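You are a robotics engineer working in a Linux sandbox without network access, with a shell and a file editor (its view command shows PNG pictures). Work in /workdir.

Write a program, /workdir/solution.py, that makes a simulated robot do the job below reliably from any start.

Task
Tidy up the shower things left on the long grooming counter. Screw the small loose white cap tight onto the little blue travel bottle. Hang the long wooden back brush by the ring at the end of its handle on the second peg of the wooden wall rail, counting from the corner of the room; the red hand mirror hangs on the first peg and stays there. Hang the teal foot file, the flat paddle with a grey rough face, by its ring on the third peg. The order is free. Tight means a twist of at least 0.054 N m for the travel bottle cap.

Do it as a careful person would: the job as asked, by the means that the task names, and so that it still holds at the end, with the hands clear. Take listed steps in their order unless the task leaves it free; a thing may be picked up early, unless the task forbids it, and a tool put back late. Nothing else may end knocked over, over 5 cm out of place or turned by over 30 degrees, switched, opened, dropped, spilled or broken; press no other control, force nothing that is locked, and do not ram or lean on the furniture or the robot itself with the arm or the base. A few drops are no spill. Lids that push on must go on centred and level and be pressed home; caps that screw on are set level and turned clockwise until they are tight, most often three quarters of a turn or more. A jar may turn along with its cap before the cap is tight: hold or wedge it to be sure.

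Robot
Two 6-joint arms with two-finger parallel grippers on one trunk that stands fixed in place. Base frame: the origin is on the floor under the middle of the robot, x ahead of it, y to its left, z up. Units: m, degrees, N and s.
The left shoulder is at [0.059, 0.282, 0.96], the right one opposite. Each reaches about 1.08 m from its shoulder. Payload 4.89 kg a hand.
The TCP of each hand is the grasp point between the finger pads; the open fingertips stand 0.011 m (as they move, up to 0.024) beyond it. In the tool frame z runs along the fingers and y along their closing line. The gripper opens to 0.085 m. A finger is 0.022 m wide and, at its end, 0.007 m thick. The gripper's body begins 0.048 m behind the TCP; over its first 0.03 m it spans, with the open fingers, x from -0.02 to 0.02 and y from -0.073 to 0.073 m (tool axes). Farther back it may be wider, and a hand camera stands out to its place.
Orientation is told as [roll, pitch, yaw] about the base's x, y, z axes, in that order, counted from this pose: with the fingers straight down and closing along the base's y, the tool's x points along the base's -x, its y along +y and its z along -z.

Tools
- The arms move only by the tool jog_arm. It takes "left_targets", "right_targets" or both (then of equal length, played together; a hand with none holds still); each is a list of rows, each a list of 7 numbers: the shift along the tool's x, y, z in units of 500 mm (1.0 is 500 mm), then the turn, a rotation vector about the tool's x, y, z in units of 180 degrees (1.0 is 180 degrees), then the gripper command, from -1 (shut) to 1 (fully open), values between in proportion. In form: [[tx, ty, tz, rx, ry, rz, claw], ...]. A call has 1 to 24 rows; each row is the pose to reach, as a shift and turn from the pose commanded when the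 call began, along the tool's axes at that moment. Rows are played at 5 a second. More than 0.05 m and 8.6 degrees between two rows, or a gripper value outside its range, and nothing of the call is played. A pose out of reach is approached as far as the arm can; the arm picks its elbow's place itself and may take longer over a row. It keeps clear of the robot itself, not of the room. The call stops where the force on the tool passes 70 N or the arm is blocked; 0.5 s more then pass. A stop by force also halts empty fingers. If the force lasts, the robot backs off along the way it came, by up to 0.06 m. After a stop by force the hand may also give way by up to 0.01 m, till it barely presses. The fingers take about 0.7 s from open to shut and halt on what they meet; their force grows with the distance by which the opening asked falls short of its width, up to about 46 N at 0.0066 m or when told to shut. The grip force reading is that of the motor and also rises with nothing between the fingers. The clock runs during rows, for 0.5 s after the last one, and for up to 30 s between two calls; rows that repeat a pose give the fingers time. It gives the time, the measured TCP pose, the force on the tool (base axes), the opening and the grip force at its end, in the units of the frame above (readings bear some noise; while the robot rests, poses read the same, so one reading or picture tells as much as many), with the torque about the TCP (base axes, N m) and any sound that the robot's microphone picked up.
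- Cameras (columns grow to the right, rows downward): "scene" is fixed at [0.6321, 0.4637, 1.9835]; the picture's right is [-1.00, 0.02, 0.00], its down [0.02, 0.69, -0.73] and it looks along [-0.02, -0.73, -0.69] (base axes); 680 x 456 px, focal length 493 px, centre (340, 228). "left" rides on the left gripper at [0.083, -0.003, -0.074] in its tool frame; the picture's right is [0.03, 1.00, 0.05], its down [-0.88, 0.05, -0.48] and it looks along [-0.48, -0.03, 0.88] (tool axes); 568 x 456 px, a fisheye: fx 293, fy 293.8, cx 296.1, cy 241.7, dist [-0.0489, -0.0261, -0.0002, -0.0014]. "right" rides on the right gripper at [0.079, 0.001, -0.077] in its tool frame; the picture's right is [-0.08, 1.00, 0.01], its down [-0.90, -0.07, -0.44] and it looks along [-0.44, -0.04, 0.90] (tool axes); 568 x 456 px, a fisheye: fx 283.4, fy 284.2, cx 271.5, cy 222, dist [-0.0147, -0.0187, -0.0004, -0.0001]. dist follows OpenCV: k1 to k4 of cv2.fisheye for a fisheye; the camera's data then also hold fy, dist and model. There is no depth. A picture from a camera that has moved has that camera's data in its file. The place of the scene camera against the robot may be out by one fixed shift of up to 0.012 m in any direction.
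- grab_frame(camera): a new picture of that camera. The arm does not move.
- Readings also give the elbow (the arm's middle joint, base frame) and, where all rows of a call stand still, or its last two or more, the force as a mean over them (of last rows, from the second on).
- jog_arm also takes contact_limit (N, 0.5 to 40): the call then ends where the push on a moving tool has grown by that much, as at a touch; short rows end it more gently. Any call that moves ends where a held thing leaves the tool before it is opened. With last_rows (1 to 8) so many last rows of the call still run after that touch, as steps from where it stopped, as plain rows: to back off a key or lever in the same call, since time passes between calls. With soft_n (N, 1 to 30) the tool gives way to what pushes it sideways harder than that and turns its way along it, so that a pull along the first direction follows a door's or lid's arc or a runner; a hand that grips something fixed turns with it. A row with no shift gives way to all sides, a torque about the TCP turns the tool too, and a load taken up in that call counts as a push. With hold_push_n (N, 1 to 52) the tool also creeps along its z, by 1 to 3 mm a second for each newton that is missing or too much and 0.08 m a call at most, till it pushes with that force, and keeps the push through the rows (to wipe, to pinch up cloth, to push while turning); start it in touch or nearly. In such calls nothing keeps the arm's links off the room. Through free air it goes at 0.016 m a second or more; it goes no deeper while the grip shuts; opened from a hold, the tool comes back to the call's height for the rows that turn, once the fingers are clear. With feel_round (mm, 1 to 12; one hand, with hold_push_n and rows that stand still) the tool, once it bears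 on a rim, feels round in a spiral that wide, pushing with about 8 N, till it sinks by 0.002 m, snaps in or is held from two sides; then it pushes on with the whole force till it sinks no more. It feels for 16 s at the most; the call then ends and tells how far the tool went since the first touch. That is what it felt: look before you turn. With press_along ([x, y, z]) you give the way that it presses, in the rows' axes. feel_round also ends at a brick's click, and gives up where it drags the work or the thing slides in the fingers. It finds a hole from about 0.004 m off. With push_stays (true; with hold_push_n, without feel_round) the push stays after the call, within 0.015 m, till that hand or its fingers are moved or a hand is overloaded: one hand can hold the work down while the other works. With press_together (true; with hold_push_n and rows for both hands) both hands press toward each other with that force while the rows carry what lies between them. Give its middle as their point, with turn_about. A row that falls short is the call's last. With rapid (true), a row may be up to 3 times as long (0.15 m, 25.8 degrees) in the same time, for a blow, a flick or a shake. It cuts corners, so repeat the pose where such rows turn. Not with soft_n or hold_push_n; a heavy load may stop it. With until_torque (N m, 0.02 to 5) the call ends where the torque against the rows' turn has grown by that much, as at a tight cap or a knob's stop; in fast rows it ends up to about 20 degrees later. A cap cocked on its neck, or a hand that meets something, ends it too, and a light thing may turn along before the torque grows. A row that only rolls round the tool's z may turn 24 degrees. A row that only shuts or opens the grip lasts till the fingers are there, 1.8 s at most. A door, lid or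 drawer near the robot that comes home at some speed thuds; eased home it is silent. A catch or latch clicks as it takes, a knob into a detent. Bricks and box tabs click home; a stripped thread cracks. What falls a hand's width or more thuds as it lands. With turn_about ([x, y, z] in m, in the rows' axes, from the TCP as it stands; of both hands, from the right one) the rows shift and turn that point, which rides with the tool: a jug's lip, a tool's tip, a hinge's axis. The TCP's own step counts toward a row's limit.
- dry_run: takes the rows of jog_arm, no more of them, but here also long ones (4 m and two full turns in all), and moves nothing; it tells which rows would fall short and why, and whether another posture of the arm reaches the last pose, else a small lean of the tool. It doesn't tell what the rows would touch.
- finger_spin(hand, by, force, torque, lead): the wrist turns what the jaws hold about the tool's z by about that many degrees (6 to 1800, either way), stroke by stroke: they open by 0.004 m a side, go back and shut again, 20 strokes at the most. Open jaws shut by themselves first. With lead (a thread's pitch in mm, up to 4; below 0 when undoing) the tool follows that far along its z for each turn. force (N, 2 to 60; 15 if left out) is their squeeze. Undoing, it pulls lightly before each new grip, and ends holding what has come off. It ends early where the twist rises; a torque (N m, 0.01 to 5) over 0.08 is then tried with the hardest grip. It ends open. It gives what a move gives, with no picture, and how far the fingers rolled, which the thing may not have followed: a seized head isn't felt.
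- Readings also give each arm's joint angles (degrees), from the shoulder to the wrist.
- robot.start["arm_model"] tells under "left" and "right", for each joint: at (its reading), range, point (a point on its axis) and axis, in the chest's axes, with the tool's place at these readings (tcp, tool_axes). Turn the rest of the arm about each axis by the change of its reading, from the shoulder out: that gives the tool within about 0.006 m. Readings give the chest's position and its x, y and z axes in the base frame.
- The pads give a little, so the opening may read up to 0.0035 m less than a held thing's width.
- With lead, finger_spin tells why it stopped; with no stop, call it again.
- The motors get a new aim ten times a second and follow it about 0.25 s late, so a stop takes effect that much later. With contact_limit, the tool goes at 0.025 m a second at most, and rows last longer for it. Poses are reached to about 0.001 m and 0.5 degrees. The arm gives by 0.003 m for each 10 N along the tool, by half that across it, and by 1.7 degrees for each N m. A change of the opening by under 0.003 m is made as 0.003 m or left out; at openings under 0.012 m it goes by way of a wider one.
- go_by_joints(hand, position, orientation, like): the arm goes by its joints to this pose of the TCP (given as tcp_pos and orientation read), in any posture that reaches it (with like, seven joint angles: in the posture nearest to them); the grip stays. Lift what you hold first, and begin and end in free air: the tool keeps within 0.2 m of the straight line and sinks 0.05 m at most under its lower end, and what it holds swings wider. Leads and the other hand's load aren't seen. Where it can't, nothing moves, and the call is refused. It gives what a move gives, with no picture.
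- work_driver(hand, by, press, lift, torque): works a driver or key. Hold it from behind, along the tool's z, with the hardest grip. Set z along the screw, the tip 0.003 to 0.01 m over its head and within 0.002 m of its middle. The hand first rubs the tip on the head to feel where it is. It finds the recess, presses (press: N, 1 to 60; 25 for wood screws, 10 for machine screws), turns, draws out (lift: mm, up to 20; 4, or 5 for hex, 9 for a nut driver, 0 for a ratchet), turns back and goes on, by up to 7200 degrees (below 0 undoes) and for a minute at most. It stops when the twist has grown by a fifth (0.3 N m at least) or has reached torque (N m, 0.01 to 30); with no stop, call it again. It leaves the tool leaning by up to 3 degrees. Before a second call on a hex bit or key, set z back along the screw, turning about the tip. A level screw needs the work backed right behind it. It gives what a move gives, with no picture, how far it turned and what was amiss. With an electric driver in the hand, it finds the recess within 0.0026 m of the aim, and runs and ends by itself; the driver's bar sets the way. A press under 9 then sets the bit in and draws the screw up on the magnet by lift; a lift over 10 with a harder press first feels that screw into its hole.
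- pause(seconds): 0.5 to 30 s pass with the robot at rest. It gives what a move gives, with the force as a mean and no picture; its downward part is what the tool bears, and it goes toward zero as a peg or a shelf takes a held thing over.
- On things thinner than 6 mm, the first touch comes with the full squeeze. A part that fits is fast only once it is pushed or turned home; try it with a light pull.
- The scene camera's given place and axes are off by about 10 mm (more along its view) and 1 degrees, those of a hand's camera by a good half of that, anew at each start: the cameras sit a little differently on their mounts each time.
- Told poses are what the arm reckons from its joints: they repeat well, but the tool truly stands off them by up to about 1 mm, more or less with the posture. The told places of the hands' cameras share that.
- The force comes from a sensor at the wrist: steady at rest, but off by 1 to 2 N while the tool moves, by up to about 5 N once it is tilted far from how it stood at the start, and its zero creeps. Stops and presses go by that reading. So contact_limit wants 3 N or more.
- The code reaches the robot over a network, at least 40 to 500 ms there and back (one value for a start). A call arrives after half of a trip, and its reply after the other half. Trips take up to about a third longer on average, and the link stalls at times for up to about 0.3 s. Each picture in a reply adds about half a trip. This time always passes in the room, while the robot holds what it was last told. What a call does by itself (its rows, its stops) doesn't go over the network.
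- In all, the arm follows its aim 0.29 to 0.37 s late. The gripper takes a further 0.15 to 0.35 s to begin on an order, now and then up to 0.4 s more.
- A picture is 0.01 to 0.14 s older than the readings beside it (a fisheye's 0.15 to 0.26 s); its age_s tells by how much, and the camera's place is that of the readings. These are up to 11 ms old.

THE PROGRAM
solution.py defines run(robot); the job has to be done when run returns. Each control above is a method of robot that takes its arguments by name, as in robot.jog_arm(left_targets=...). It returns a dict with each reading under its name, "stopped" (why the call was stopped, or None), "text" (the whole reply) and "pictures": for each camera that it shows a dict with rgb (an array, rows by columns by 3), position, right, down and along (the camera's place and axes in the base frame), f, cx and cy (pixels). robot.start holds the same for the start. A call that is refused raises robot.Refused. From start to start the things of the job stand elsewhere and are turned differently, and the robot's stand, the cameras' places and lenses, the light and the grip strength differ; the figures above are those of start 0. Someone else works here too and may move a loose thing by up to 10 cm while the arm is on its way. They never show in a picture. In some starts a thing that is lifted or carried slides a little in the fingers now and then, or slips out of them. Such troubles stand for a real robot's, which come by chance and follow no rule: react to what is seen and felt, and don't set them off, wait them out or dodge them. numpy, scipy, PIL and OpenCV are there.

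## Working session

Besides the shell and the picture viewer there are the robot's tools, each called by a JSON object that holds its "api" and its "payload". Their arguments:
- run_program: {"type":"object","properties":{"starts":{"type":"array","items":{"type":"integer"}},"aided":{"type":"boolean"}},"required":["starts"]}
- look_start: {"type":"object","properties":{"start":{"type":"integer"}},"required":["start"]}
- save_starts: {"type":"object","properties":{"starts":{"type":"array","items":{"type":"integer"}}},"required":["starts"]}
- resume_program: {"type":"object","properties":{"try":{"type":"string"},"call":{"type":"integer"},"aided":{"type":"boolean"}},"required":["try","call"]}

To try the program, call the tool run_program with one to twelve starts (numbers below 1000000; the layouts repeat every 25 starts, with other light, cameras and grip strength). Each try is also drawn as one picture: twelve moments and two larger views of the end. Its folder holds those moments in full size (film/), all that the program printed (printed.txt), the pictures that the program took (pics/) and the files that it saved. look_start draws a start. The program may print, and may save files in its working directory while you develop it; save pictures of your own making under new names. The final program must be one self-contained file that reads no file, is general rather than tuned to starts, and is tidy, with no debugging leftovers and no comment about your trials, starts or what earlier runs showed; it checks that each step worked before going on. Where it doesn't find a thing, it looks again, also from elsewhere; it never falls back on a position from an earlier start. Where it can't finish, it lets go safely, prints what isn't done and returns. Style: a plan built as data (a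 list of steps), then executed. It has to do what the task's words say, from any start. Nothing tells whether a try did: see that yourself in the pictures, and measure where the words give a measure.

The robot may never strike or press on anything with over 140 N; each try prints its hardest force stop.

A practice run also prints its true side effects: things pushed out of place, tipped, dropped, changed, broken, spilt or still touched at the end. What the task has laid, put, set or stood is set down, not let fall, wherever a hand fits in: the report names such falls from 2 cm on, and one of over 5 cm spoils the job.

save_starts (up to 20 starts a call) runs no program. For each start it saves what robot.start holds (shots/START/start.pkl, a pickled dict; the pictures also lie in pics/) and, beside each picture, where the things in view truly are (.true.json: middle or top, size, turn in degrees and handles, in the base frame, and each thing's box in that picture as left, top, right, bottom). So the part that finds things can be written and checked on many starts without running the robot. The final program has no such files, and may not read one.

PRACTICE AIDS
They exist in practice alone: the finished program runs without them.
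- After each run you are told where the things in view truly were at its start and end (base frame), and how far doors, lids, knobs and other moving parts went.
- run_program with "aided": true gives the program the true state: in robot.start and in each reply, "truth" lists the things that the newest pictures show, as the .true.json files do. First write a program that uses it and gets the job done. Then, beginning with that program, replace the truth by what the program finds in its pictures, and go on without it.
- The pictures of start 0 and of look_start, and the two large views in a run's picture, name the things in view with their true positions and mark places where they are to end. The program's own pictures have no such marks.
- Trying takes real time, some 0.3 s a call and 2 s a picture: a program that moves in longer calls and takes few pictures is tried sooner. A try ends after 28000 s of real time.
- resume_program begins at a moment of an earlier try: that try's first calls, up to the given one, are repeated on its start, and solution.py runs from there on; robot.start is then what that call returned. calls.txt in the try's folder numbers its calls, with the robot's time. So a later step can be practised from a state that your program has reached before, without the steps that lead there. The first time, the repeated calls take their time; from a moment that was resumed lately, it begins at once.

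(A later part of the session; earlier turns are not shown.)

{"api": "run_program", "payload": {"starts": [4,8,10,50,51,52,53,55,56,57,59,62], "aided": true}}

```text
start 4: the program ran to its end; ended at 548 s after 295 calls; force stops 0; side effects: none; picture: runs/027_start4/film.png
truly, at the start (base frame, m): travel shampoo bottle middle [0.842, -0.257, 0.898], turned -164.0 degrees; back brush middle [0.758, -0.287, 0.87], turned -82.0 degrees; second peg top [0.896, -0.566, 1.341], turned 180.0 degrees; pumice foot file middle [0.653, -0.32, 0.862], turned -87.0 degrees; third peg top [0.786, -0.566, 1.341], turned 180.0 degrees
truly, at the end (base frame, m): travel shampoo bottle middle [0.843, -0.257, 0.898], turned -165.0 degrees; back brush middle [0.897, -0.549, 1.181], turned -5.0 degrees; second peg top [0.896, -0.566, 1.341], turned 180.0 degrees; pumice foot file middle [0.787, -0.563, 1.248], turned -23.0 degrees; third peg top [0.786, -0.566, 1.341], turned 180.0 degrees; hand mirror middle [1.006, -0.566, 1.244], turned 146.0 degrees; travel bottle cap middle [0.843, -0.257, 0.936], turned 119.0 degrees; curling iron clamp middle [0.867, -0.415, 0.896], turned to -0.0 degrees (shut 0.0, open 22.0); curling iron switch middle [0.867, -0.526, 0.891], slid to 0.0 (shut 0.0, open 0.012); curling iron middle [0.867, -0.427, 0.873], turned -90.0 degrees
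truly, parts that move: curling iron clamp turns from 0 (shut) to 22 (open) degrees: -0 at the start, -0 to -0 on the way, -0 at the end; battery tester test button slides from 0 (shut) to 3 (open) mm: -0 at the start, -0 to -0 on the way, -0 at the end; curling iron switch slides from 0 (shut) to 12 (open) mm: 0 at the start, 0 to 0 on the way, 0 at the end; right counter top drawer slides from 0 (shut) to 504 (open) mm: 0 at the start, 0 to 0 on the way, 0 at the end; nail lamp start button slides from 0 (shut) to 3 (open) mm: -0 at the start, -0 to -0 on the way, -0 at the end; electric toothbrush power button slides from 0 (shut) to 3 (open) mm: -0 at the start, -0 to -0 on the way, -0 at the end; sensor soap dispenser lid turns from 0 (shut) to 100 (open) degrees: -0 at the start, -0 to -0 on the way, -0 at the end
hang the foot file: the foot file is not where it was
INJECTED slide
All done.

start 8: the program ran to its end; ended at 575 s after 336 calls; force stops 0; side effects: none; picture: runs/027_start8/film.png
truly, at the start (base frame, m): travel shampoo bottle middle [0.652, 0.213, 0.902], turned 9.0 degrees; back brush middle [0.847, -0.149, 0.874], turned -94.0 degrees; second peg top [1.01, -0.4, 1.345], turned -173.0 degrees; pumice foot file middle [0.755, -0.162, 0.866], turned -76.0 degrees; third peg top [0.901, -0.413, 1.345], turned -173.0 degrees
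truly, at the end (base frame, m): travel shampoo bottle middle [0.652, 0.212, 0.902], turned 8.0 degrees; back brush middle [1.007, -0.403, 1.186], turned 97.0 degrees; second peg top [1.01, -0.4, 1.345], turned -173.0 degrees; pumice foot file middle [0.901, -0.41, 1.252], turned -22.0 degrees; third peg top [0.901, -0.413, 1.345], turned -173.0 degrees; hand mirror middle [1.119, -0.387, 1.248], turned 153.0 degrees; curling iron clamp middle [0.963, -0.249, 0.9], turned to -0.0 degrees (shut 0.0, open 22.0); curling iron switch middle [0.976, -0.36, 0.895], slid to 0.0005 (shut 0.0, open 0.012); curling iron middle [0.964, -0.262, 0.877], turned -83.0 degrees; travel bottle cap middle [0.652, 0.212, 0.94], turned 151.0 degrees
truly, parts that move: curling iron clamp turns from 0 (shut) to 22 (open) degrees: -0 at the start, -0 to -0 on the way, -0 at the end; curling iron switch slides from 0 (shut) to 12 (open) mm: 0 at the start, 0 to 0.6 on the way, 0.5 at the end; right counter top drawer slides from 0 (shut) to 504 (open) mm: 73.9 at the start, 73.9 to 73.9 on the way, 73.9 at the end; battery tester test button slides from 0 (shut) to 3 (open) mm: -0 at the start, -0 to -0 on the way, -0 at the end; nail lamp start button slides from 0 (shut) to 3 (open) mm: -0 at the start, -0 to -0 on the way, -0 at the end; electric toothbrush power button slides from 0 (shut) to 3 (open) mm: -0 at the start, -0 to -0 on the way, -0 at the end; sensor soap dispenser lid turns from 0 (shut) to 100 (open) degrees: -0 at the start, -0 to -0 on the way, -0 at the end
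INJECTED slide
hang the back brush: the back brush has slipped
INJECTED slide
All done.

start 10: the program ran to its end; ended at 831 s after 450 calls; force stops 0; side effects: foot file was dropped, not set down; back brush was dropped, not set down; picture: runs/027_start10/film.png
truly, at the start (base frame, m): travel shampoo bottle middle [0.679, -0.208, 0.905], turned 104.0 degrees; back brush middle [0.729, -0.401, 0.877], turned -84.0 degrees; second peg top [0.825, -0.679, 1.348], turned 174.0 degrees; pumice foot file middle [0.606, -0.348, 0.869], turned -111.0 degrees; third peg top [0.716, -0.667, 1.348], turned 174.0 degrees
truly, at the end (base frame, m): travel shampoo bottle middle [0.68, -0.208, 0.905], turned 103.0 degrees; back brush middle [0.827, -0.668, 1.188], turned -58.0 degrees; second peg top [0.825, -0.679, 1.348], turned 174.0 degrees; pumice foot file middle [0.717, -0.665, 1.255], turned 0.0 degrees; third peg top [0.716, -0.667, 1.348], turned 174.0 degrees; hand mirror middle [0.935, -0.691, 1.251], turned 140.0 degrees; curling iron clamp middle [0.809, -0.505, 0.903], turned to -0.0 degrees (shut 0.0, open 22.0); curling iron switch middle [0.797, -0.617, 0.898], slid to 0.001 (shut 0.0, open 0.012); curling iron middle [0.807, -0.518, 0.88], turned -96.0 degrees; travel bottle cap middle [0.68, -0.208, 0.943], turned 123.0 degrees
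truly, parts that move: curling iron clamp turns from 0 (shut) to 22 (open) degrees: -0 at the start, -0 to -0 on the way, -0 at the end; curling iron switch slides from 0 (shut) to 12 (open) mm: 0 at the start, 0 to 1.2 on the way, 1 at the end; right counter top drawer slides from 0 (shut) to 504 (open) mm: 0 at the start, 0 to 0 on the way, 0 at the end; battery tester test button slides from 0 (shut) to 3 (open) mm: -0 at the start, -0 to -0 on the way, -0 at the end; nail lamp start button slides from 0 (shut) to 3 (open) mm: -0 at the start, -0 to -0 on the way, -0 at the end; electric toothbrush power button slides from 0 (shut) to 3 (open) mm: -0 at the start, -0 to -0 on the way, -0 at the end; sensor soap dispenser lid turns from 0 (shut) to 100 (open) degrees: -0 at the start, -0 to -0 on the way, -0 at the end
hang the back brush: INJECTED drop at 0.24 0.14 0.41
hang the foot file: the foot file is not where it was
INJECTED slide
hang the foot file: the foot file has slipped
All done.

start 50: the program ran to its end; ended at 421 s after 236 calls; force stops 0; side effects: none; picture: runs/027_start50/film.png
truly, at the start (base frame, m): travel shampoo bottle middle [0.861, -0.082, 0.898], turned 27.0 degrees; back brush middle [0.865, -0.389, 0.87], turned -89.0 degrees; second peg top [0.962, -0.683, 1.342], turned 176.0 degrees; pumice foot file middle [0.697, -0.367, 0.862], turned -105.0 degrees; third peg top [0.852, -0.674, 1.342], turned 176.0 degrees
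truly, at the end (base frame, m): travel shampoo bottle middle [0.861, -0.084, 0.898], turned 26.0 degrees; back brush middle [0.963, -0.674, 1.181], turned -13.0 degrees; second peg top [0.962, -0.683, 1.342], turned 176.0 degrees; pumice foot file middle [0.851, -0.672, 1.248], turned -171.0 degrees; third peg top [0.852, -0.674, 1.342], turned 176.0 degrees; hand mirror middle [1.072, -0.692, 1.244], turned 142.0 degrees; curling iron clamp middle [0.945, -0.53, 0.896], turned to -0.0 degrees (shut 0.0, open 22.0); curling iron middle [0.944, -0.542, 0.873], turned -94.0 degrees
truly, parts that move: curling iron clamp turns from 0 (shut) to 22 (open) degrees: -0 at the start, -0 to -0 on the way, -0 at the end; curling iron switch slides from 0 (shut) to 12 (open) mm: 0 at the start, 0 to 0 on the way, 0 at the end; right counter top drawer slides from 0 (shut) to 504 (open) mm: 0 at the start, 0 to 0 on the way, 0 at the end; battery tester test button slides from 0 (shut) to 3 (open) mm: -0 at the start, -0 to -0 on the way, -0 at the end; nail lamp start button slides from 0 (shut) to 3 (open) mm: -0 at the start, -0 to -0 on the way, -0 at the end; electric toothbrush power button slides from 0 (shut) to 3 (open) mm: -0 at the start, -0 to -0 on the way, -0 at the end; sensor soap dispenser lid turns from 0 (shut) to 100 (open) degrees: -0 at the start, -0 to -0 on the way, -0 at the end
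hang the foot file: stopped in row 6 (right hand): the held thing left the tool; the commanded pose is now the measured one
All done.

start 51: the program ran to its end; ended at 1932 s after 1002 calls; force stops 0; side effects: travel shampoo/cap tipped; picture: runs/027_start51/film.png
truly, at the start (base frame, m): travel shampoo bottle middle [0.618, -0.284, 0.908], turned 146.0 degrees; back brush middle [0.807, -0.26, 0.88], turned -90.0 degrees; second peg top [0.934, -0.544, 1.352], turned 179.0 degrees; pumice foot file middle [0.708, -0.304, 0.872], turned -78.0 degrees; third peg top [0.824, -0.542, 1.352], turned 179.0 degrees
truly, at the end (base frame, m): travel shampoo bottle middle [0.617, -0.284, 0.908], turned 146.0 degrees; back brush middle [0.935, -0.532, 1.191], turned -62.0 degrees; second peg top [0.934, -0.544, 1.352], turned 179.0 degrees; pumice foot file middle [0.822, -0.539, 1.258], turned 179.0 degrees; third peg top [0.824, -0.542, 1.352], turned 179.0 degrees; hand mirror middle [1.044, -0.547, 1.254], turned 145.0 degrees; curling iron clamp middle [0.902, -0.374, 0.906], turned to -0.0 degrees (shut 0.0, open 22.0); travel bottle cap middle [0.712, -0.331, 0.878], turned -149.0 degrees; curling iron switch middle [0.899, -0.485, 0.902], slid to 0.0 (shut 0.0, open 0.012); curling iron middle [0.902, -0.387, 0.884], turned -92.0 degrees; rechargeable battery middle [0.971, -0.335, 0.893], turned -133.0 degrees; rechargeable battery middle [0.968, -0.289, 0.893], turned -111.0 degrees
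truly, parts that move: curling iron clamp turns from 0 (shut) to 22 (open) degrees: -0 at the start, -0 to -0 on the way, -0 at the end; right counter top drawer slides from 0 (shut) to 504 (open) mm: 81.1 at the start, 81.1 to 81.1 on the way, 81.1 at the end; curling iron switch slides from 0 (shut) to 12 (open) mm: 0 at the start, 0 to 0 on the way, 0 at the end; battery tester test button slides from 0 (shut) to 3 (open) mm: -0 at the start, -0 to -0 on the way, -0 at the end; nail lamp start button slides from 0 (shut) to 3 (open) mm: -0 at the start, -0 to -0 on the way, -0 at the end; electric toothbrush power button slides from 0 (shut) to 3 (open) mm: -0 at the start, -0 to -0 on the way, -0 at the end; sensor soap dispenser lid turns from 0 (shut) to 100 (open) degrees: -0 at the start, -0 to -0 on the way, -0 at the end
hang the back brush: stopped in row 11 (right hand): the held thing left the tool; the commanded pose is now the measured one
hang the back brush: stopped in row 5 (right hand): the held thing left the tool; the commanded pose is now the measured one
hang the back brush: the back brush is not where it was
hang the back brush: stopped in row 5 (right hand): the held thing left the tool; the commanded pose is now the measured one
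hang the foot file: stopped in row 5 (right hand): the held thing left the tool; the commanded pose is now the measured one
hang the foot file: the fingers met something beside the foot file
hang the foot file: the fingers met something beside the foot file
hang the foot file: the fingers met something beside the foot file
screw the cap on: the cap has slipped
screw the cap on: stopped in row 16 (right hand): the held thing left the tool; the commanded pose is now the measured one
screw the cap on: the cap is not where it was
screw the cap on: the cap is not where it was
screw the cap on: the cap is not where it was
screw the cap on: the cap is not where it was
screw the cap on: the cap is not where it was
screw the cap on: the cap is not where it was
screw the cap on: the cap is not where it was
screw the cap on: the cap is not where it was
screw the cap on: the cap is not where it was
screw the cap on: the cap is not where it was
screw the cap on: the cap does not stay in its place
screw the cap on: the cap is not where it was
screw the cap on: the cap is not where it was
screw the cap on: the cap is not where it was
Not done: screw the cap on

start 52: the program ran to its end; ended at 411 s after 235 calls; force stops 0; side effects: none; picture: runs/027_start52/film.png
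truly, at the start (base frame, m): travel shampoo bottle middle [0.409, -0.428, 0.908], turned 112.0 degrees; back brush middle [0.399, -0.705, 0.88], turned -143.0 degrees; second peg top [0.321, -0.991, 1.351], turned 140.0 degrees; pumice foot file middle [0.321, -0.645, 0.872], turned -143.0 degrees; third peg top [0.236, -0.921, 1.351], turned 140.0 degrees
truly, at the end (base frame, m): travel shampoo bottle middle [0.409, -0.428, 0.908], turned 112.0 degrees; back brush middle [0.335, -0.973, 1.191], turned 148.0 degrees; second peg top [0.321, -0.991, 1.351], turned 140.0 degrees; pumice foot file middle [0.241, -0.916, 1.258], turned -40.0 degrees; third peg top [0.236, -0.921, 1.351], turned 140.0 degrees; hand mirror middle [0.405, -1.062, 1.254], turned 106.0 degrees; curling iron clamp middle [0.395, -0.857, 0.906], turned to -0.0 degrees (shut 0.0, open 22.0); curling iron switch middle [0.324, -0.942, 0.901], slid to 0.0 (shut 0.0, open 0.012); curling iron middle [0.387, -0.866, 0.883], turned -130.0 degrees
truly, parts that move: curling iron clamp turns from 0 (shut) to 22 (open) degrees: -0 at the start, -0 to -0 on the way, -0 at the end; curling iron switch slides from 0 (shut) to 12 (open) mm: 0 at the start, 0 to 0 on the way, 0 at the end; right counter top drawer slides from 0 (shut) to 504 (open) mm: 0 at the start, 0 to 0 on the way, 0 at the end; battery tester test button slides from 0 (shut) to 3 (open) mm: -0 at the start, -0 to -0 on the way, -0 at the end; nail lamp start button slides from 0 (shut) to 3 (open) mm: -0 at the start, -0 to -0 on the way, -0 at the end; electric toothbrush power button slides from 0 (shut) to 3 (open) mm: -0 at the start, -0 to -0 on the way, -0 at the end; sensor soap dispenser lid turns from 0 (shut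) to 100 (open) degrees: -0 at the start, -0 to -0 on the way, -0 at the end
hang the foot file: the foot file is not where it was
All done.

start 53: the program ran to its end; ended at 616 s after 293 calls; force stops 0; side effects: none; picture: runs/027_start53/film.png
truly, at the start (base frame, m): travel shampoo bottle middle [0.91, -0.099, 0.906], turned 174.0 degrees; back brush middle [0.83, -0.227, 0.878], turned -92.0 degrees; second peg top [0.978, -0.481, 1.349], turned -176.0 degrees; pumice foot file middle [0.719, -0.247, 0.87], turned -96.0 degrees; third peg top [0.868, -0.488, 1.349], turned -176.0 degrees
truly, at the end (base frame, m): travel shampoo bottle middle [0.912, -0.1, 0.906], turned 174.0 degrees; back brush middle [0.974, -0.48, 1.19], turned -94.0 degrees; second peg top [0.978, -0.481, 1.349], turned -176.0 degrees; pumice foot file middle [0.87, -0.505, 1.256], turned 4.0 degrees; third peg top [0.868, -0.488, 1.349], turned -176.0 degrees; hand mirror middle [1.088, -0.474, 1.252], turned 150.0 degrees; curling iron clamp middle [0.939, -0.332, 0.904], turned to -0.0 degrees (shut 0.0, open 22.0); travel bottle cap middle [0.912, -0.1, 0.944], turned 88.0 degrees; curling iron switch middle [0.946, -0.443, 0.899], slid to 0.0 (shut 0.0, open 0.012); curling iron middle [0.94, -0.344, 0.881], turned -86.0 degrees; rechargeable battery middle [0.996, -0.272, 0.891], turned -97.0 degrees; rechargeable battery middle [1.01, -0.31, 0.891], turned -61.0 degrees
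truly, parts that move: curling iron clamp turns from 0 (shut) to 22 (open) degrees: -0 at the start, -0 to -0 on the way, -0 at the end; right counter top drawer slides from 0 (shut) to 504 (open) mm: 45 at the start, 45 to 45 on the way, 45 at the end; curling iron switch slides from 0 (shut) to 12 (open) mm: 0 at the start, 0 to 0 on the way, 0 at the end; battery tester test button slides from 0 (shut) to 3 (open) mm: -0 at the start, -0 to -0 on the way, -0 at the end; nail lamp start button slides from 0 (shut) to 3 (open) mm: -0 at the start, -0 to -0 on the way, -0 at the end; electric toothbrush power button slides from 0 (shut) to 3 (open) mm: -0 at the start, -0 to -0 on the way, -0 at the end
hang the foot file: the fingers met something beside the foot file
All done.

start 55: the program ran to its end; ended at 440 s after 237 calls; force stops 0; side effects: none; picture: runs/027_start55/film.png
truly, at the start (base frame, m): travel shampoo bottle middle [0.695, -0.186, 0.901], turned 20.0 degrees; back brush middle [0.88, -0.268, 0.873], turned -98.0 degrees; second peg top [1.024, -0.53, 1.344], turned -178.0 degrees; pumice foot file middle [0.75, -0.281, 0.865], turned -140.0 degrees; third peg top [0.914, -0.535, 1.344], turned -178.0 degrees
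truly, at the end (base frame, m): travel shampoo bottle middle [0.697, -0.186, 0.901], turned 21.0 degrees; back brush middle [1.022, -0.523, 1.184], turned -175.0 degrees; second peg top [1.024, -0.53, 1.344], turned -178.0 degrees; pumice foot file middle [0.915, -0.535, 1.251], turned 2.0 degrees; third peg top [0.914, -0.535, 1.344], turned -178.0 degrees; hand mirror middle [1.134, -0.526, 1.247], turned 148.0 degrees; curling iron clamp middle [0.989, -0.381, 0.899], turned to -0.0 degrees (shut 0.0, open 22.0); travel bottle cap middle [0.697, -0.186, 0.938], turned 157.0 degrees; curling iron middle [0.989, -0.393, 0.876], turned -88.0 degrees
truly, parts that move: curling iron clamp turns from 0 (shut) to 22 (open) degrees: -0 at the start, -0 to -0 on the way, -0 at the end; battery tester test button slides from 0 (shut) to 3 (open) mm: -0 at the start, -0 to -0 on the way, -0 at the end; curling iron switch slides from 0 (shut) to 12 (open) mm: 0 at the start, 0 to 0 on the way, 0 at the end; right counter top drawer slides from 0 (shut) to 504 (open) mm: 0 at the start, 0 to 0 on the way, 0 at the end; nail lamp start button slides from 0 (shut) to 3 (open) mm: -0 at the start, -0 to -0 on the way, -0 at the end; electric toothbrush power button slides from 0 (shut) to 3 (open) mm: -0 at the start, -0 to -0 on the way, -0 at the end
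hang the foot file: the fingers missed the foot file
All done.

start 56: the program ran to its end; ended at 394 s after 210 calls; force stops 0; side effects: none; picture: runs/027_start56/film.png
truly, at the start (base frame, m): travel shampoo bottle middle [0.602, -0.308, 0.892], turned 85.0 degrees; back brush middle [0.764, -0.351, 0.864], turned -98.0 degrees; second peg top [0.859, -0.627, 1.335], turned 174.0 degrees; pumice foot file middle [0.667, -0.369, 0.856], turned -84.0 degrees; third peg top [0.749, -0.616, 1.335], turned 174.0 degrees
truly, at the end (base frame, m): travel shampoo bottle middle [0.601, -0.309, 0.892], turned 81.0 degrees; back brush middle [0.858, -0.636, 1.175], turned -13.0 degrees; second peg top [0.859, -0.627, 1.335], turned 174.0 degrees; pumice foot file middle [0.75, -0.614, 1.242], turned -6.0 degrees; third peg top [0.749, -0.616, 1.335], turned 174.0 degrees; hand mirror middle [0.968, -0.638, 1.238], turned 140.0 degrees; travel bottle cap middle [0.601, -0.309, 0.929], turned 110.0 degrees; curling iron clamp middle [0.845, -0.474, 0.89], turned to -0.0 degrees (shut 0.0, open 22.0); curling iron switch middle [0.834, -0.584, 0.885], slid to 0.0 (shut 0.0, open 0.012); curling iron middle [0.843, -0.486, 0.867], turned -96.0 degrees; lipstick middle [1.132, -0.455, 1.4], turned -79.0 degrees
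truly, parts that move: curling iron clamp turns from 0 (shut) to 22 (open) degrees: -0 at the start, -0 to -0 on the way, -0 at the end; curling iron switch slides from 0 (shut) to 12 (open) mm: 0 at the start, 0 to 0 on the way, 0 at the end; right counter top drawer slides from 0 (shut) to 504 (open) mm: 0 at the start, 0 to 0 on the way, 0 at the end; battery tester test button slides from 0 (shut) to 3 (open) mm: -0 at the start, -0 to -0 on the way, -0 at the end; nail lamp start button slides from 0 (shut) to 3 (open) mm: -0 at the start, -0 to -0 on the way, -0 at the end; electric toothbrush power button slides from 0 (shut) to 3 (open) mm: -0 at the start, -0 to -0 on the way, -0 at the end
All done.

start 57: the program ran to its end; ended at 425 s after 207 calls; force stops 0; side effects: none; picture: runs/027_start57/film.png
truly, at the start (base frame, m): travel shampoo bottle middle [0.755, -0.017, 0.893], turned -165.0 degrees; back brush middle [0.747, -0.328, 0.865], turned -90.0 degrees; second peg top [0.879, -0.611, 1.337], turned 179.0 degrees; pumice foot file middle [0.608, -0.346, 0.857], turned 88.0 degrees; third peg top [0.769, -0.609, 1.337], turned 179.0 degrees
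truly, at the end (base frame, m): travel shampoo bottle middle [0.755, -0.017, 0.893], turned -167.0 degrees; back brush middle [0.878, -0.598, 1.176], turned -177.0 degrees; second peg top [0.879, -0.611, 1.337], turned 179.0 degrees; pumice foot file middle [0.768, -0.604, 1.243], turned 179.0 degrees; third peg top [0.769, -0.609, 1.337], turned 179.0 degrees; hand mirror middle [0.989, -0.614, 1.239], turned 145.0 degrees; curling iron clamp middle [0.854, -0.46, 0.891], turned to -0.0 degrees (shut 0.0, open 22.0); curling iron middle [0.854, -0.472, 0.868], turned -91.0 degrees
truly, parts that move: curling iron clamp turns from 0 (shut) to 22 (open) degrees: -0 at the start, -0 to -0 on the way, -0 at the end; curling iron switch slides from 0 (shut) to 12 (open) mm: 0 at the start, 0 to 0 on the way, 0 at the end; right counter top drawer slides from 0 (shut) to 504 (open) mm: 0 at the start, 0 to 0 on the way, 0 at the end; battery tester test button slides from 0 (shut) to 3 (open) mm: -0 at the start, -0 to -0 on the way, -0 at the end; nail lamp start button slides from 0 (shut) to 3 (open) mm: -0 at the start, -0 to -0 on the way, -0 at the end; electric toothbrush power button slides from 0 (shut) to 3 (open) mm: -0 at the start, -0 to -0 on the way, -0 at the end
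All done.

start 59: the program ran to its end; ended at 408 s after 236 calls; force stops 0; side effects: none; picture: runs/027_start59/film.png
truly, at the start (base frame, m): travel shampoo bottle middle [0.569, -0.34, 0.902], turned 36.0 degrees; back brush middle [0.753, -0.274, 0.874], turned -89.0 degrees; second peg top [0.87, -0.564, 1.346], turned 179.0 degrees; pumice foot file middle [0.639, -0.348, 0.866], turned -89.0 degrees; third peg top [0.76, -0.562, 1.346], turned 179.0 degrees
truly, at the end (base frame, m): travel shampoo bottle middle [0.567, -0.341, 0.902], turned 36.0 degrees; back brush middle [0.871, -0.561, 1.185], turned -87.0 degrees; second peg top [0.87, -0.564, 1.346], turned 179.0 degrees; pumice foot file middle [0.759, -0.559, 1.252], turned 179.0 degrees; third peg top [0.76, -0.562, 1.346], turned 179.0 degrees; hand mirror middle [0.98, -0.566, 1.248], turned 145.0 degrees; travel bottle cap middle [0.567, -0.341, 0.94], turned 106.0 degrees; curling iron clamp middle [0.844, -0.412, 0.9], turned to -0.0 degrees (shut 0.0, open 22.0); curling iron switch middle [0.842, -0.523, 0.896], slid to 0.0 (shut 0.0, open 0.012); curling iron middle [0.843, -0.425, 0.877], turned -91.0 degrees; lipstick middle [1.129, -0.37, 1.411], turned -75.0 degrees
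truly, parts that move: curling iron clamp turns from 0 (shut) to 22 (open) degrees: -0 at the start, -0 to -0 on the way, -0 at the end; curling iron switch slides from 0 (shut) to 12 (open) mm: 0 at the start, 0 to 0 on the way, 0 at the end; right counter top drawer slides from 0 (shut) to 504 (open) mm: 0 at the start, 0 to 0 on the way, 0 at the end; battery tester test button slides from 0 (shut) to 3 (open) mm: -0 at the start, -0 to -0 on the way, -0 at the end; nail lamp start button slides from 0 (shut) to 3 (open) mm: -0 at the start, -0 to -0 on the way, -0 at the end; electric toothbrush power button slides from 0 (shut) to 3 (open) mm: -0 at the start, -0 to -0 on the way, -0 at the end; sensor soap dispenser lid turns from 0 (shut) to 100 (open) degrees: -0 at the start, -0 to -0 on the way, -0 at the end
hang the foot file: the fingers missed the foot file
All done.

start 62: the program ran to its end; ended at 441 s after 209 calls; force stops 0; side effects: none; picture: runs/027_start62/film.png
truly, at the start (base frame, m): travel shampoo bottle middle [0.719, 0.081, 0.893], turned -80.0 degrees; back brush middle [0.888, -0.229, 0.865], turned -94.0 degrees; second peg top [1.044, -0.494, 1.336], turned -175.0 degrees; pumice foot file middle [0.774, -0.291, 0.857], turned -110.0 degrees; third peg top [0.934, -0.504, 1.336], turned -175.0 degrees
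truly, at the end (base frame, m): travel shampoo bottle middle [0.721, 0.078, 0.893], turned -78.0 degrees; back brush middle [1.041, -0.483, 1.176], turned -148.0 degrees; second peg top [1.044, -0.494, 1.336], turned -175.0 degrees; pumice foot file middle [0.933, -0.505, 1.243], turned -147.0 degrees; third peg top [0.934, -0.504, 1.336], turned -175.0 degrees; hand mirror middle [1.153, -0.484, 1.239], turned 151.0 degrees; curling iron clamp middle [1.001, -0.346, 0.891], turned to -0.0 degrees (shut 0.0, open 22.0); curling iron middle [1.003, -0.358, 0.868], turned -85.0 degrees
truly, parts that move: curling iron clamp turns from 0 (shut) to 22 (open) degrees: -0 at the start, -0 to -0 on the way, -0 at the end; curling iron switch slides from 0 (shut) to 12 (open) mm: 0 at the start, 0 to 0 on the way, 0 at the end; right counter top drawer slides from 0 (shut) to 504 (open) mm: 0 at the start, 0 to 0 on the way, 0 at the end; battery tester test button slides from 0 (shut) to 3 (open) mm: -0 at the start, -0 to -0 on the way, -0 at the end; nail lamp start button slides from 0 (shut) to 3 (open) mm: -0 at the start, -0 to -0 on the way, -0 at the end; electric toothbrush power button slides from 0 (shut) to 3 (open) mm: -0 at the start, -0 to -0 on the way, -0 at the end; counter right door turns from 0 (shut) to 95 (open) degrees: 8 at the start, 8 to 8 on the way, 8 at the end
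All done.
```

```bash
cd /workdir; grep -n '!!!!' runs/027_start51/log.txt | cut -c1-90 | sed -n 6,14p; n=$(grep -n 'cap has slipped' runs/027_start51/log.txt | cut -d: -f1); sed -n "$((n-14)),$((n+130))p" runs/027_start51/log.txt | grep -v "survey\|TRUE o bottle" | cut -c1-215
```

```text
326:!!!! hang the foot file: the fingers met something beside the foot file
368:!!!! hang the foot file: the fingers met something beside the foot file
411:!!!! hang the foot file: the fingers met something beside the foot file
570:!!!! screw the cap on: the cap has slipped
622:!!!! screw the cap on: stopped in row 16 (right hand): the held thing left the tool; t
647:!!!! screw the cap on: the cap is not where it was
675:!!!! screw the cap on: the cap is not where it was
700:!!!! screw the cap on: the cap is not where it was
725:!!!! screw the cap on: the cap is not where it was
571 PIC put_cap_on>hold_bottle>follow
   = find_on_counter BOTTLE [617.9, -283.9, 868.9] yaw 0.0 size 0.997 support 0.76 in hand [9.1, 1.0, 145.5] 0.5s
572 1092.7 put_cap_on>hold_bottle>travel l  [581.7, -157.8, 1032.8] q6 -4.0 F [-0.2, 1.2, 0.7] Mz -0.08 w 0.0504 0.1 
      TRUE ottle cap [610.0, -277.0, 1042.0] (21.0, 19) in hand [-0.7, 2.6, -27.6]
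573 1094.1 put_cap_on>hold_bottle>travel l  [553.2, -201.7, 995.9] q6 -4.1 F [0.0, 1.3, 0.4] Mz -0.09 w 0.0504 0.0 
574 1095.8 close_bottle>put_cap_on>hold_bottle l  [577.0, -231.4, 933.4] q6 -3.8 F [0.3, 1.2, 0.5] Mz -0.1 w 0.0504 0.2 
      TRUE ottle cap [611.0, -276.0, 1042.0] (21.0, 19) in hand [-0.7, 1.3, -27.6]
576 PIC put_cap_on>hold_bottle>confirm
   = fit BOTTLE [617.7, -283.7, 868.9] yaw 0.0 size 0.998 support 0.68 in hand [8.9, 1.1, 145.5] 0.0s
577 1100.8 close_bottle>put_cap_on>hold_bottle l {'contact_limit': 6} [611.2, -276.1, 914.9] q6 -3.9 F [-0.3, 1.1, 0.3] Mz -0.05 w 0.0504 0.0 
578 1102.3 put_cap_on>hold_bottle>grip l  [611.2, -276.0, 915.0] q6 -4.1 F [0.0, 1.1, 0.7] Mz -0.13 w 0.0293 16.5 
      TRUE oo bottle [617.0, -284.0, 908.0] (146.0, 0) in hand [8.8, 1.9, 106.4]
      TRUE ottle cap [610.0, -276.0, 1042.0] (21.0, 19) in hand [-1.4, 2.0, -27.6]
580 PIC close_bottle>put_cap_on>hold_bottle
!!!! screw the cap on: the cap has slipped
581 1107.9 recover r {'contact_limit': 5} [612.0, -275.8, 1027.0] q6 -129.1 F [-0.6, 0.1, -0.6] Mz 0.0 w 0.0144 88.9 
      TRUE ottle cap [610.0, -276.0, 1055.0] (21.0, 19) in hand [-1.0, 1.7, -28.0]
582 1109.8 recover>release_bottle>grip l  [611.2, -276.0, 915.0] q6 -4.1 F [0.0, 1.3, 0.7] Mz -0.11 w 0.0499 0.1 
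583 1112.0 recover>release_bottle l  [569.6, -224.6, 936.7] q6 -4.5 F [0.1, 0.9, 0.2] Mz -0.08 w 0.0499 0.1 
584 1113.3 recover>release_bottle l  [569.9, -224.4, 1016.4] q6 -4.5 F [0.1, 1.2, -0.2] Mz -0.11 w 0.0499 0.0 
585 1117.6 recover>release_bottle l  [508.4, 271.9, 1344.3] q6 -0.4 F [0.3, 0.8, 0.5] Mz -0.1 w 0.0499 0.0 
586 1120.7 recover>travel r  [699.7, -31.7, 994.1] q6 -120.1 F [-0.9, 0.0, -0.2] Mz 0.0 w 0.0144 89.4 
      TRUE ottle cap [698.0, -32.0, 1022.0] (32.0, 20) in hand [-1.2, 1.3, -27.9]
587 1124.9 recover>set_down r {'contact_limit': 5} [699.2, -32.0, 908.7] q6 -120.1 F [-1.3, -0.1, 0.0] Mz 0.02 w 0.0144 89.1 
      TRUE ottle cap [697.0, -33.0, 937.0] (32.0, 20) in hand [-1.0, 2.1, -28.3]
588 1127.6 recover>set_down r {'contact_limit': 3} [699.4, -32.1, 892.8] q6 -119.6 F [-0.7, -0.1, -0.5] Mz -0.01 w 0.0144 89.2 
      TRUE ottle cap [698.0, -33.0, 921.0] (31.0, 20) in hand [-0.4, 1.6, -28.2]
589 1129.3 set_down>let_go>grip r  [699.5, -32.1, 892.8] q6 -119.7 F [-0.7, -0.1, 0.0] Mz 0.01 w 0.0365 0.1 
      TRUE ottle cap [699.0, -35.0, 878.0] (-43.0, 90) in hand [1.5, 2.5, 14.8]
590 1132.3 set_down>rise>glide r  [699.4, -32.2, 1013.5] q6 -119.7 F [-0.7, 0.1, -0.8] Mz 0.0 w 0.036 0.1 
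   = find_on_counter BOTTLE [617.7, -284.0, 868.9] yaw 0.0 size 0.995 support 0.90 in hand [17.1, 190.1, 273.1] 1.7s
   = find_on_counter BOTTLE [617.7, -284.0, 868.9] yaw 0.0 size 0.995 support 0.90 in hand [17.1, 190.1, 273.1] 1.7s
   = find_on_counter LYING_CAP [696.4, -34.5, 868.9] yaw 54.6 size 0.977 support 0.94 in hand [-225.6, 103.3, 228.8] 2.7s
603 1164.6 inspect_cap>follow>travel r  [695.5, -35.1, 994.1] q6 59.8 F [-0.4, 0.1, -0.1] Mz 0.02 w 0.0367 0.0 
605 PIC put_cap_on>inspect_cap>follow
   = find_on_counter LYING_CAP [697.5, -34.4, 868.9] yaw 47.7 size 1.002 support 1.00 in hand [-1.0, 2.2, 125.4] 1.5s
606 1168.7 inspect_cap>follow>travel r  [698.2, -33.9, 993.0] q6 60.2 F [-0.6, -0.3, -0.1] Mz 0.03 w 0.0367 0.0 
608 PIC put_cap_on>inspect_cap>follow
   = find_on_counter LYING_CAP [697.4, -34.4, 868.9] yaw 47.5 size 1.015 support 1.00 in hand [0.5, -0.7, 124.4] 1.2s
609 1175.0 put_cap_on>inspect_cap>travel r  [737.7, 10.1, 994.3] q6 155.5 F [-1.1, -0.1, -0.3] Mz -0.01 w 0.0367 0.0 
611 PIC close_bottle>put_cap_on>inspect_cap
612 1181.5 put_cap_on>inspect_cap>travel r  [676.3, -61.3, 996.7] q6 7.4 F [-0.4, -0.1, 0.0] Mz 0.0 w 0.0367 0.1 
613 1183.3 put_cap_on>inspect_cap>travel r  [657.0, -78.1, 993.7] q6 -28.8 F [-0.3, -0.1, -0.7] Mz 0.01 w 0.0367 0.6 
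615 PIC close_bottle>put_cap_on>inspect_cap
   = best_fit LYING_CAP [697.8, -34.7, 866.9] yaw 44.0 size 1.017 support 0.94 in hand [-60.0, -0.7, 126.6] 0.0s
   = hollowness 0.08313395
   = hollowness 0.37118012
616 1186.3 pick_from_above>take>travel r  [697.0, -35.0, 993.6] q6 -23.6 F [-1.4, 0.8, -0.2] Mz 0.01 w 0.0367 0.1 
617 1187.8 tip>pick_from_above>take r  [698.3, -34.6, 944.0] q6 -23.1 F [-0.7, -0.2, -0.7] Mz 0.01 w 0.0367 0.0 
619 PIC pick_from_above>take>confirm
   = fit LYING_CAP [696.9, -35.8, 868.9] yaw 45.2 size 1.024 support 0.84 in hand [2.0, 0.3, 75.0] 0.0s
620 1192.8 tip>pick_from_above>take r {'contact_limit': 5} [698.3, -34.5, 893.6] q6 -23.1 F [-1.0, -0.3, -0.1] Mz 0.01 w 0.0367 0.0 
621 1194.7 pick_from_above>take>grip r  [698.3, -34.5, 893.6] q6 -23.1 F [-1.0, -0.1, -0.2] Mz 0.01 w 0.0209 95.4 
      TRUE ottle cap [699.0, -35.0, 878.0] (-44.0, 90) in hand [-0.1, -0.8, 15.6]
622 1197.8 pick_from_above>rise>glide r  [698.0, -34.6, 1014.2] q6 -23.1 F [-1.0, 0.1, -0.6] Mz -0.02 w 0.0209 96.1 
      TRUE ottle cap [698.0, -35.0, 998.0] (-44.0, 90) in hand [0.3, -0.3, 16.2]
623 1201.6 put_cap_on>tip>travel r  [712.0, -100.3, 998.2] q6 79.4 F [-0.8, 0.6, -0.2] Mz -0.01 w 0.0 76.9 stopped in row 16 (right hand): the held thing left the tool
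      TRUE ottle cap [722.0, -309.0, 881.0] (-145.0, 124) in hand [-192.4, -82.1, 116.8]
!!!! screw the cap on: stopped in row 16 (right hand): the held thing left the tool; the commanded pose is now the measured one
624 1203.2 recover>let_go>grip r  [712.0, -100.4, 998.2] q6 79.4 F [-0.9, 0.4, -0.2] Mz 0.0 w 0.036 0.1 
      TRUE ottle cap [712.0, -331.0, 878.0] (-149.0, 90) in hand [-207.5, -100.7, 120.2]
625 1204.5 recover>rise>glide r  [711.9, -100.1, 1013.8] q6 79.4 F [-1.0, 0.1, -0.8] Mz 0.0 w 0.036 0.0 
   = find_on_counter BOTTLE [617.9, -284.3, 868.9] yaw 0.0 size 0.998 support 0.97 in hand [33.5, 211.2, 283.1] 1.6s
   = find_on_counter BOTTLE [617.9, -284.3, 868.9] yaw 0.0 size 0.998 support 0.97 in hand [33.5, 211.2, 283.1] 1.7s
   = find_on_counter LYING_CAP [711.4, -330.6, 868.9] yaw 123.3 size 0.987 support 0.88 in hand [75.6, 122.5, 318.5] 3.0s
638 1235.0 inspect_cap>follow>travel r  [716.8, -311.4, 1005.0] q6 52.2 F [-0.7, 0.3, 0.5] Mz 0.01 w 0.0365 0.1 
639 1236.3 inspect_cap>follow>travel r  [711.5, -320.2, 994.1] q6 60.9 F [-0.6, -0.1, -0.1] Mz 0.0 w 0.0365 0.5 
641 PIC put_cap_on>inspect_cap>follow
   = find_on_counter LYING_CAP [710.3, -330.0, 868.9] yaw 120.0 size 1.006 support 0.92 in hand [-8.2, -5.6, 125.3] 1.2s
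642 1240.4 put_cap_on>inspect_cap>travel r  [680.5, -278.3, 994.0] q6 61.0 F [-0.1, 0.0, -0.5] Mz 0.03 w 0.0365 0.4 
644 PIC close_bottle>put_cap_on>inspect_cap
645 1246.8 put_cap_on>inspect_cap>travel r  [723.2, -297.7, 994.0] q6 -85.6 F [-0.5, 0.3, 0.1] Mz 0.0 w 0.0365 0.0 
646 1248.7 put_cap_on>inspect_cap>travel r  [731.6, -301.9, 993.6] q6 -121.7 F [-1.0, 0.6, -0.1] Mz -0.01 w 0.0365 0.2 
648 PIC close_bottle>put_cap_on>inspect_cap
   = best_fit LYING_CAP [711.4, -331.0, 866.9] yaw 121.3 size 1.011 support 0.52 in hand [15.2, 32.6, 126.7] 0.0s
!!!! screw the cap on: the cap is not where it was
649 1252.0 recover>let_go>grip r  [731.6, -301.9, 993.7] q6 -121.7 F [-1.0, 0.8, -0.4] Mz -0.01 w 0.0523 0.1 
650 1253.3 recover>rise>glide r  [731.5, -301.7, 1013.9] q6 -121.7 F [-0.7, 0.0, -0.3] Mz 0.01 w 0.0523 0.4 
   = find_on_counter BOTTLE [617.7, -284.1, 868.9] yaw 0.0 size 0.998 support 0.89 in hand [39.4, 188.4, 300.8] 1.2s
   = find_on_counter BOTTLE [617.7, -284.1, 868.9] yaw 0.0 size 0.998 support 0.89 in hand [39.4, 188.4, 300.8] 1.2s
   = find_on_counter CAP [711.3, -330.7, 868.9] yaw 0.0 size 1.002 support 0.87 in hand [81.8, 99.6, 336.3] 3.1s
664 1286.5 inspect_cap>follow>travel r  [715.6, -310.6, 1004.7] q6 52.3 F [-1.2, -0.1, 0.1] Mz 0.03 w 0.0367 0.1 
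665 1287.8 inspect_cap>follow>travel r  [711.4, -320.6, 994.2] q6 60.9 F [-0.6, 0.3, -0.3] Mz 0.03 w 0.0372 0.2 
667 PIC put_cap_on>inspect_cap>follow
   = find_on_counter LYING_CAP [710.4, -330.0, 868.9] yaw 121.0 size 1.001 support 0.93 in hand [-8.0, -5.0, 125.3] 1.2s
668 1291.7 inspect_cap>follow>travel r  [711.0, -319.2, 994.1] q6 61.0 F [-0.6, 0.0, -0.6] Mz 0.01 w 0.0367 0.1 
670 PIC put_cap_on>inspect_cap>follow
   = find_on_counter LYING_CAP [710.4, -329.8, 868.9] yaw 120.6 size 1.001 support 0.95 in hand [-9.2, -5.2, 125.2] 1.3s
671 1295.8 put_cap_on>inspect_cap>travel r  [680.1, -278.5, 993.7] q6 60.3 F [-1.0, -0.4, -0.7] Mz 0.0 w 0.0372 0.5 
673 PIC close_bottle>put_cap_on>inspect_cap
674 1302.3 put_cap_on>inspect_cap>travel r  [721.9, -296.8, 993.4] q6 -86.1 F [-1.2, -0.2, -0.5] Mz 0.01 w 0.0372 0.2 
675 1304.2 put_cap_on>inspect_cap>travel r  [733.0, -302.2, 993.9] q6 -122.1 F [-1.1, 0.0, -0.4] Mz 0.02 w 0.0372 0.2 
677 PIC close_bottle>put_cap_on>inspect_cap
   = best_fit LYING_CAP [711.7, -331.1, 866.6] yaw 121.2 size 1.009 support 0.52 in hand [13.4, 33.1, 127.4] 0.0s
!!!! screw the cap on: the cap is not where it was
678 1307.3 recover>let_go>grip r  [733.0, -302.3, 994.0] q6 -122.0 F [-1.0, 0.0, -0.5] Mz 0.03 w 0.0533 0.6 
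679 1308.5 recover>rise>glide r  [732.9, -302.4, 1014.3] q6 -122.0 F [-0.8, -0.4, -0.7] Mz -0.02 w 0.0528 0.0 
   = find_on_counter BOTTLE [617.3, -284.1, 868.9] yaw 0.0 size 1.001 support 0.79 in hand [10.1, 198.4, 300.6] 1.1s
   = find_on_counter BOTTLE [617.3, -284.1, 868.9] yaw 0.0 size 1.001 support 0.79 in hand [10.1, 198.4, 300.6] 1.2s
   = find_on_counter LYING_CAP [710.8, -330.3, 868.9] yaw 117.2 size 0.990 support 0.91 in hand [52.9, 110.1, 336.2] 3.0s
693 1341.9 inspect_cap>follow>travel r  [714.2, -312.3, 1005.1] q6 52.3 F [-0.8, 0.3, -0.2] Mz 0.01 w 0.0367 0.1 
694 1343.2 inspect_cap>follow>travel r  [711.3, -319.9, 994.8] q6 60.7 F [-1.1, 0.6, 0.5] Mz 0.01 w 0.0367 1.1 
696 PIC put_cap_on>inspect_cap>follow
   = find_on_counter LYING_CAP [710.3, -330.1, 868.9] yaw 119.7 size 0.999 support 0.93 in hand [-9.1, -5.3, 125.8] 1.3s
697 1347.3 put_cap_on>inspect_cap>travel r  [680.8, -277.8, 993.2] q6 61.2 F [-1.0, -0.4, 0.2] Mz 0.0 w 0.0367 0.1 
699 PIC close_bottle>put_cap_on>inspect_cap
700 1353.8 put_cap_on>inspect_cap>travel r  [721.8, -297.1, 994.1] q6 -85.5 F [-1.0, -0.1, -0.7] Mz 0.0 w 0.0367 0.0 
701 1355.6 put_cap_on>inspect_cap>travel r  [732.6, -301.8, 993.3] q6 -120.9 F [-1.5, 0.4, -0.1] Mz 0.02 w 0.0367 0.1 
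703 PIC close_bottle>put_cap_on>inspect_cap
   = best_fit LYING_CAP [711.5, -330.8, 866.6] yaw 121.2 size 1.020 support 0.52 in hand [14.2, 32.7, 127.0] 0.0s
!!!! screw the cap on: the cap is not where it was
```

```bash
cd /workdir; n=$(grep -n 'INJECTED slide' runs/027_start10/log.txt | cut -d: -f1); sed -n "$((n-6)),$((n+12))p" runs/027_start10/log.txt | cut -c1-200
```

```text
265 468.5 hang r  [671.3, -534.3, 1292.8] q6 -164.9 F [-0.5, 3.8, -1.1] Mz -0.21 w 0.0168 82.3 
      TRUE foot file [678.0, -549.0, 1268.0] (112.0, 81) in hand [-22.2, 0.4, 19.6]
266 470.2 hang r  [671.2, -534.3, 1292.7] q6 -164.9 F [-0.8, 3.9, -0.5] Mz -0.16 w 0.0197 0.1 heard: thud, thud
      TRUE ack brush [827.0, -668.0, 1188.0] (-58.0, 91) in hand [-76.8, -83.0, 200.8]
      TRUE foot file [761.0, -584.0, 891.0] (-168.0, 13) in hand [-385.7, -57.0, 141.1]
267 471.5 hang r  [671.3, -534.3, 1292.7] q6 -164.9 F [-0.9, 3.8, -0.6] Mz -0.15 w 0.0 65.3 
!!!! INJECTED slide
268 472.7 hang r  [701.4, -581.7, 1293.3] q6 -164.1 F [-0.5, 4.2, -0.4] Mz -0.2 w 0.0 65.5 
270 PIC hang>thread>measure_ring
!!!! hang the foot file: the foot file has slipped
271 475.5 recover>let_go>grip r  [701.8, -581.8, 1293.0] q6 -163.8 F [-0.1, 4.3, -0.6] Mz -0.23 w 0.036 0.0 
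272 478.2 recover r  [666.7, -489.6, 1307.4] q6 -165.2 F [-0.7, 3.7, -1.1] Mz -0.23 w 0.036 0.0 
273 483.5 seek>survey>travel r  [645.8, -388.0, 1119.8] q6 -17.6 F [-0.3, -1.3, -0.1] Mz 0.02 w 0.0847 0.2 
274 484.4 seek>survey>travel r  [639.4, -381.5, 1123.0] q6 -13.1 F [-0.3, -1.5, 0.4] Mz 0.01 w 0.0847 0.1 
276 PIC find>seek>survey
277 489.0 seek>survey>travel r  [710.0, -194.1, 1121.3] q6 105.2 F [-0.4, 0.3, 0.7] Mz -0.02 w 0.0847 0.1 
279 PIC find>seek>survey
280 494.0 seek>survey>travel r  [641.5, -88.4, 1139.6] q6 18.9 F [0.8, 0.8, -0.3] Mz -0.03 w 0.0847 0.0 
282 PIC find>seek>survey
```

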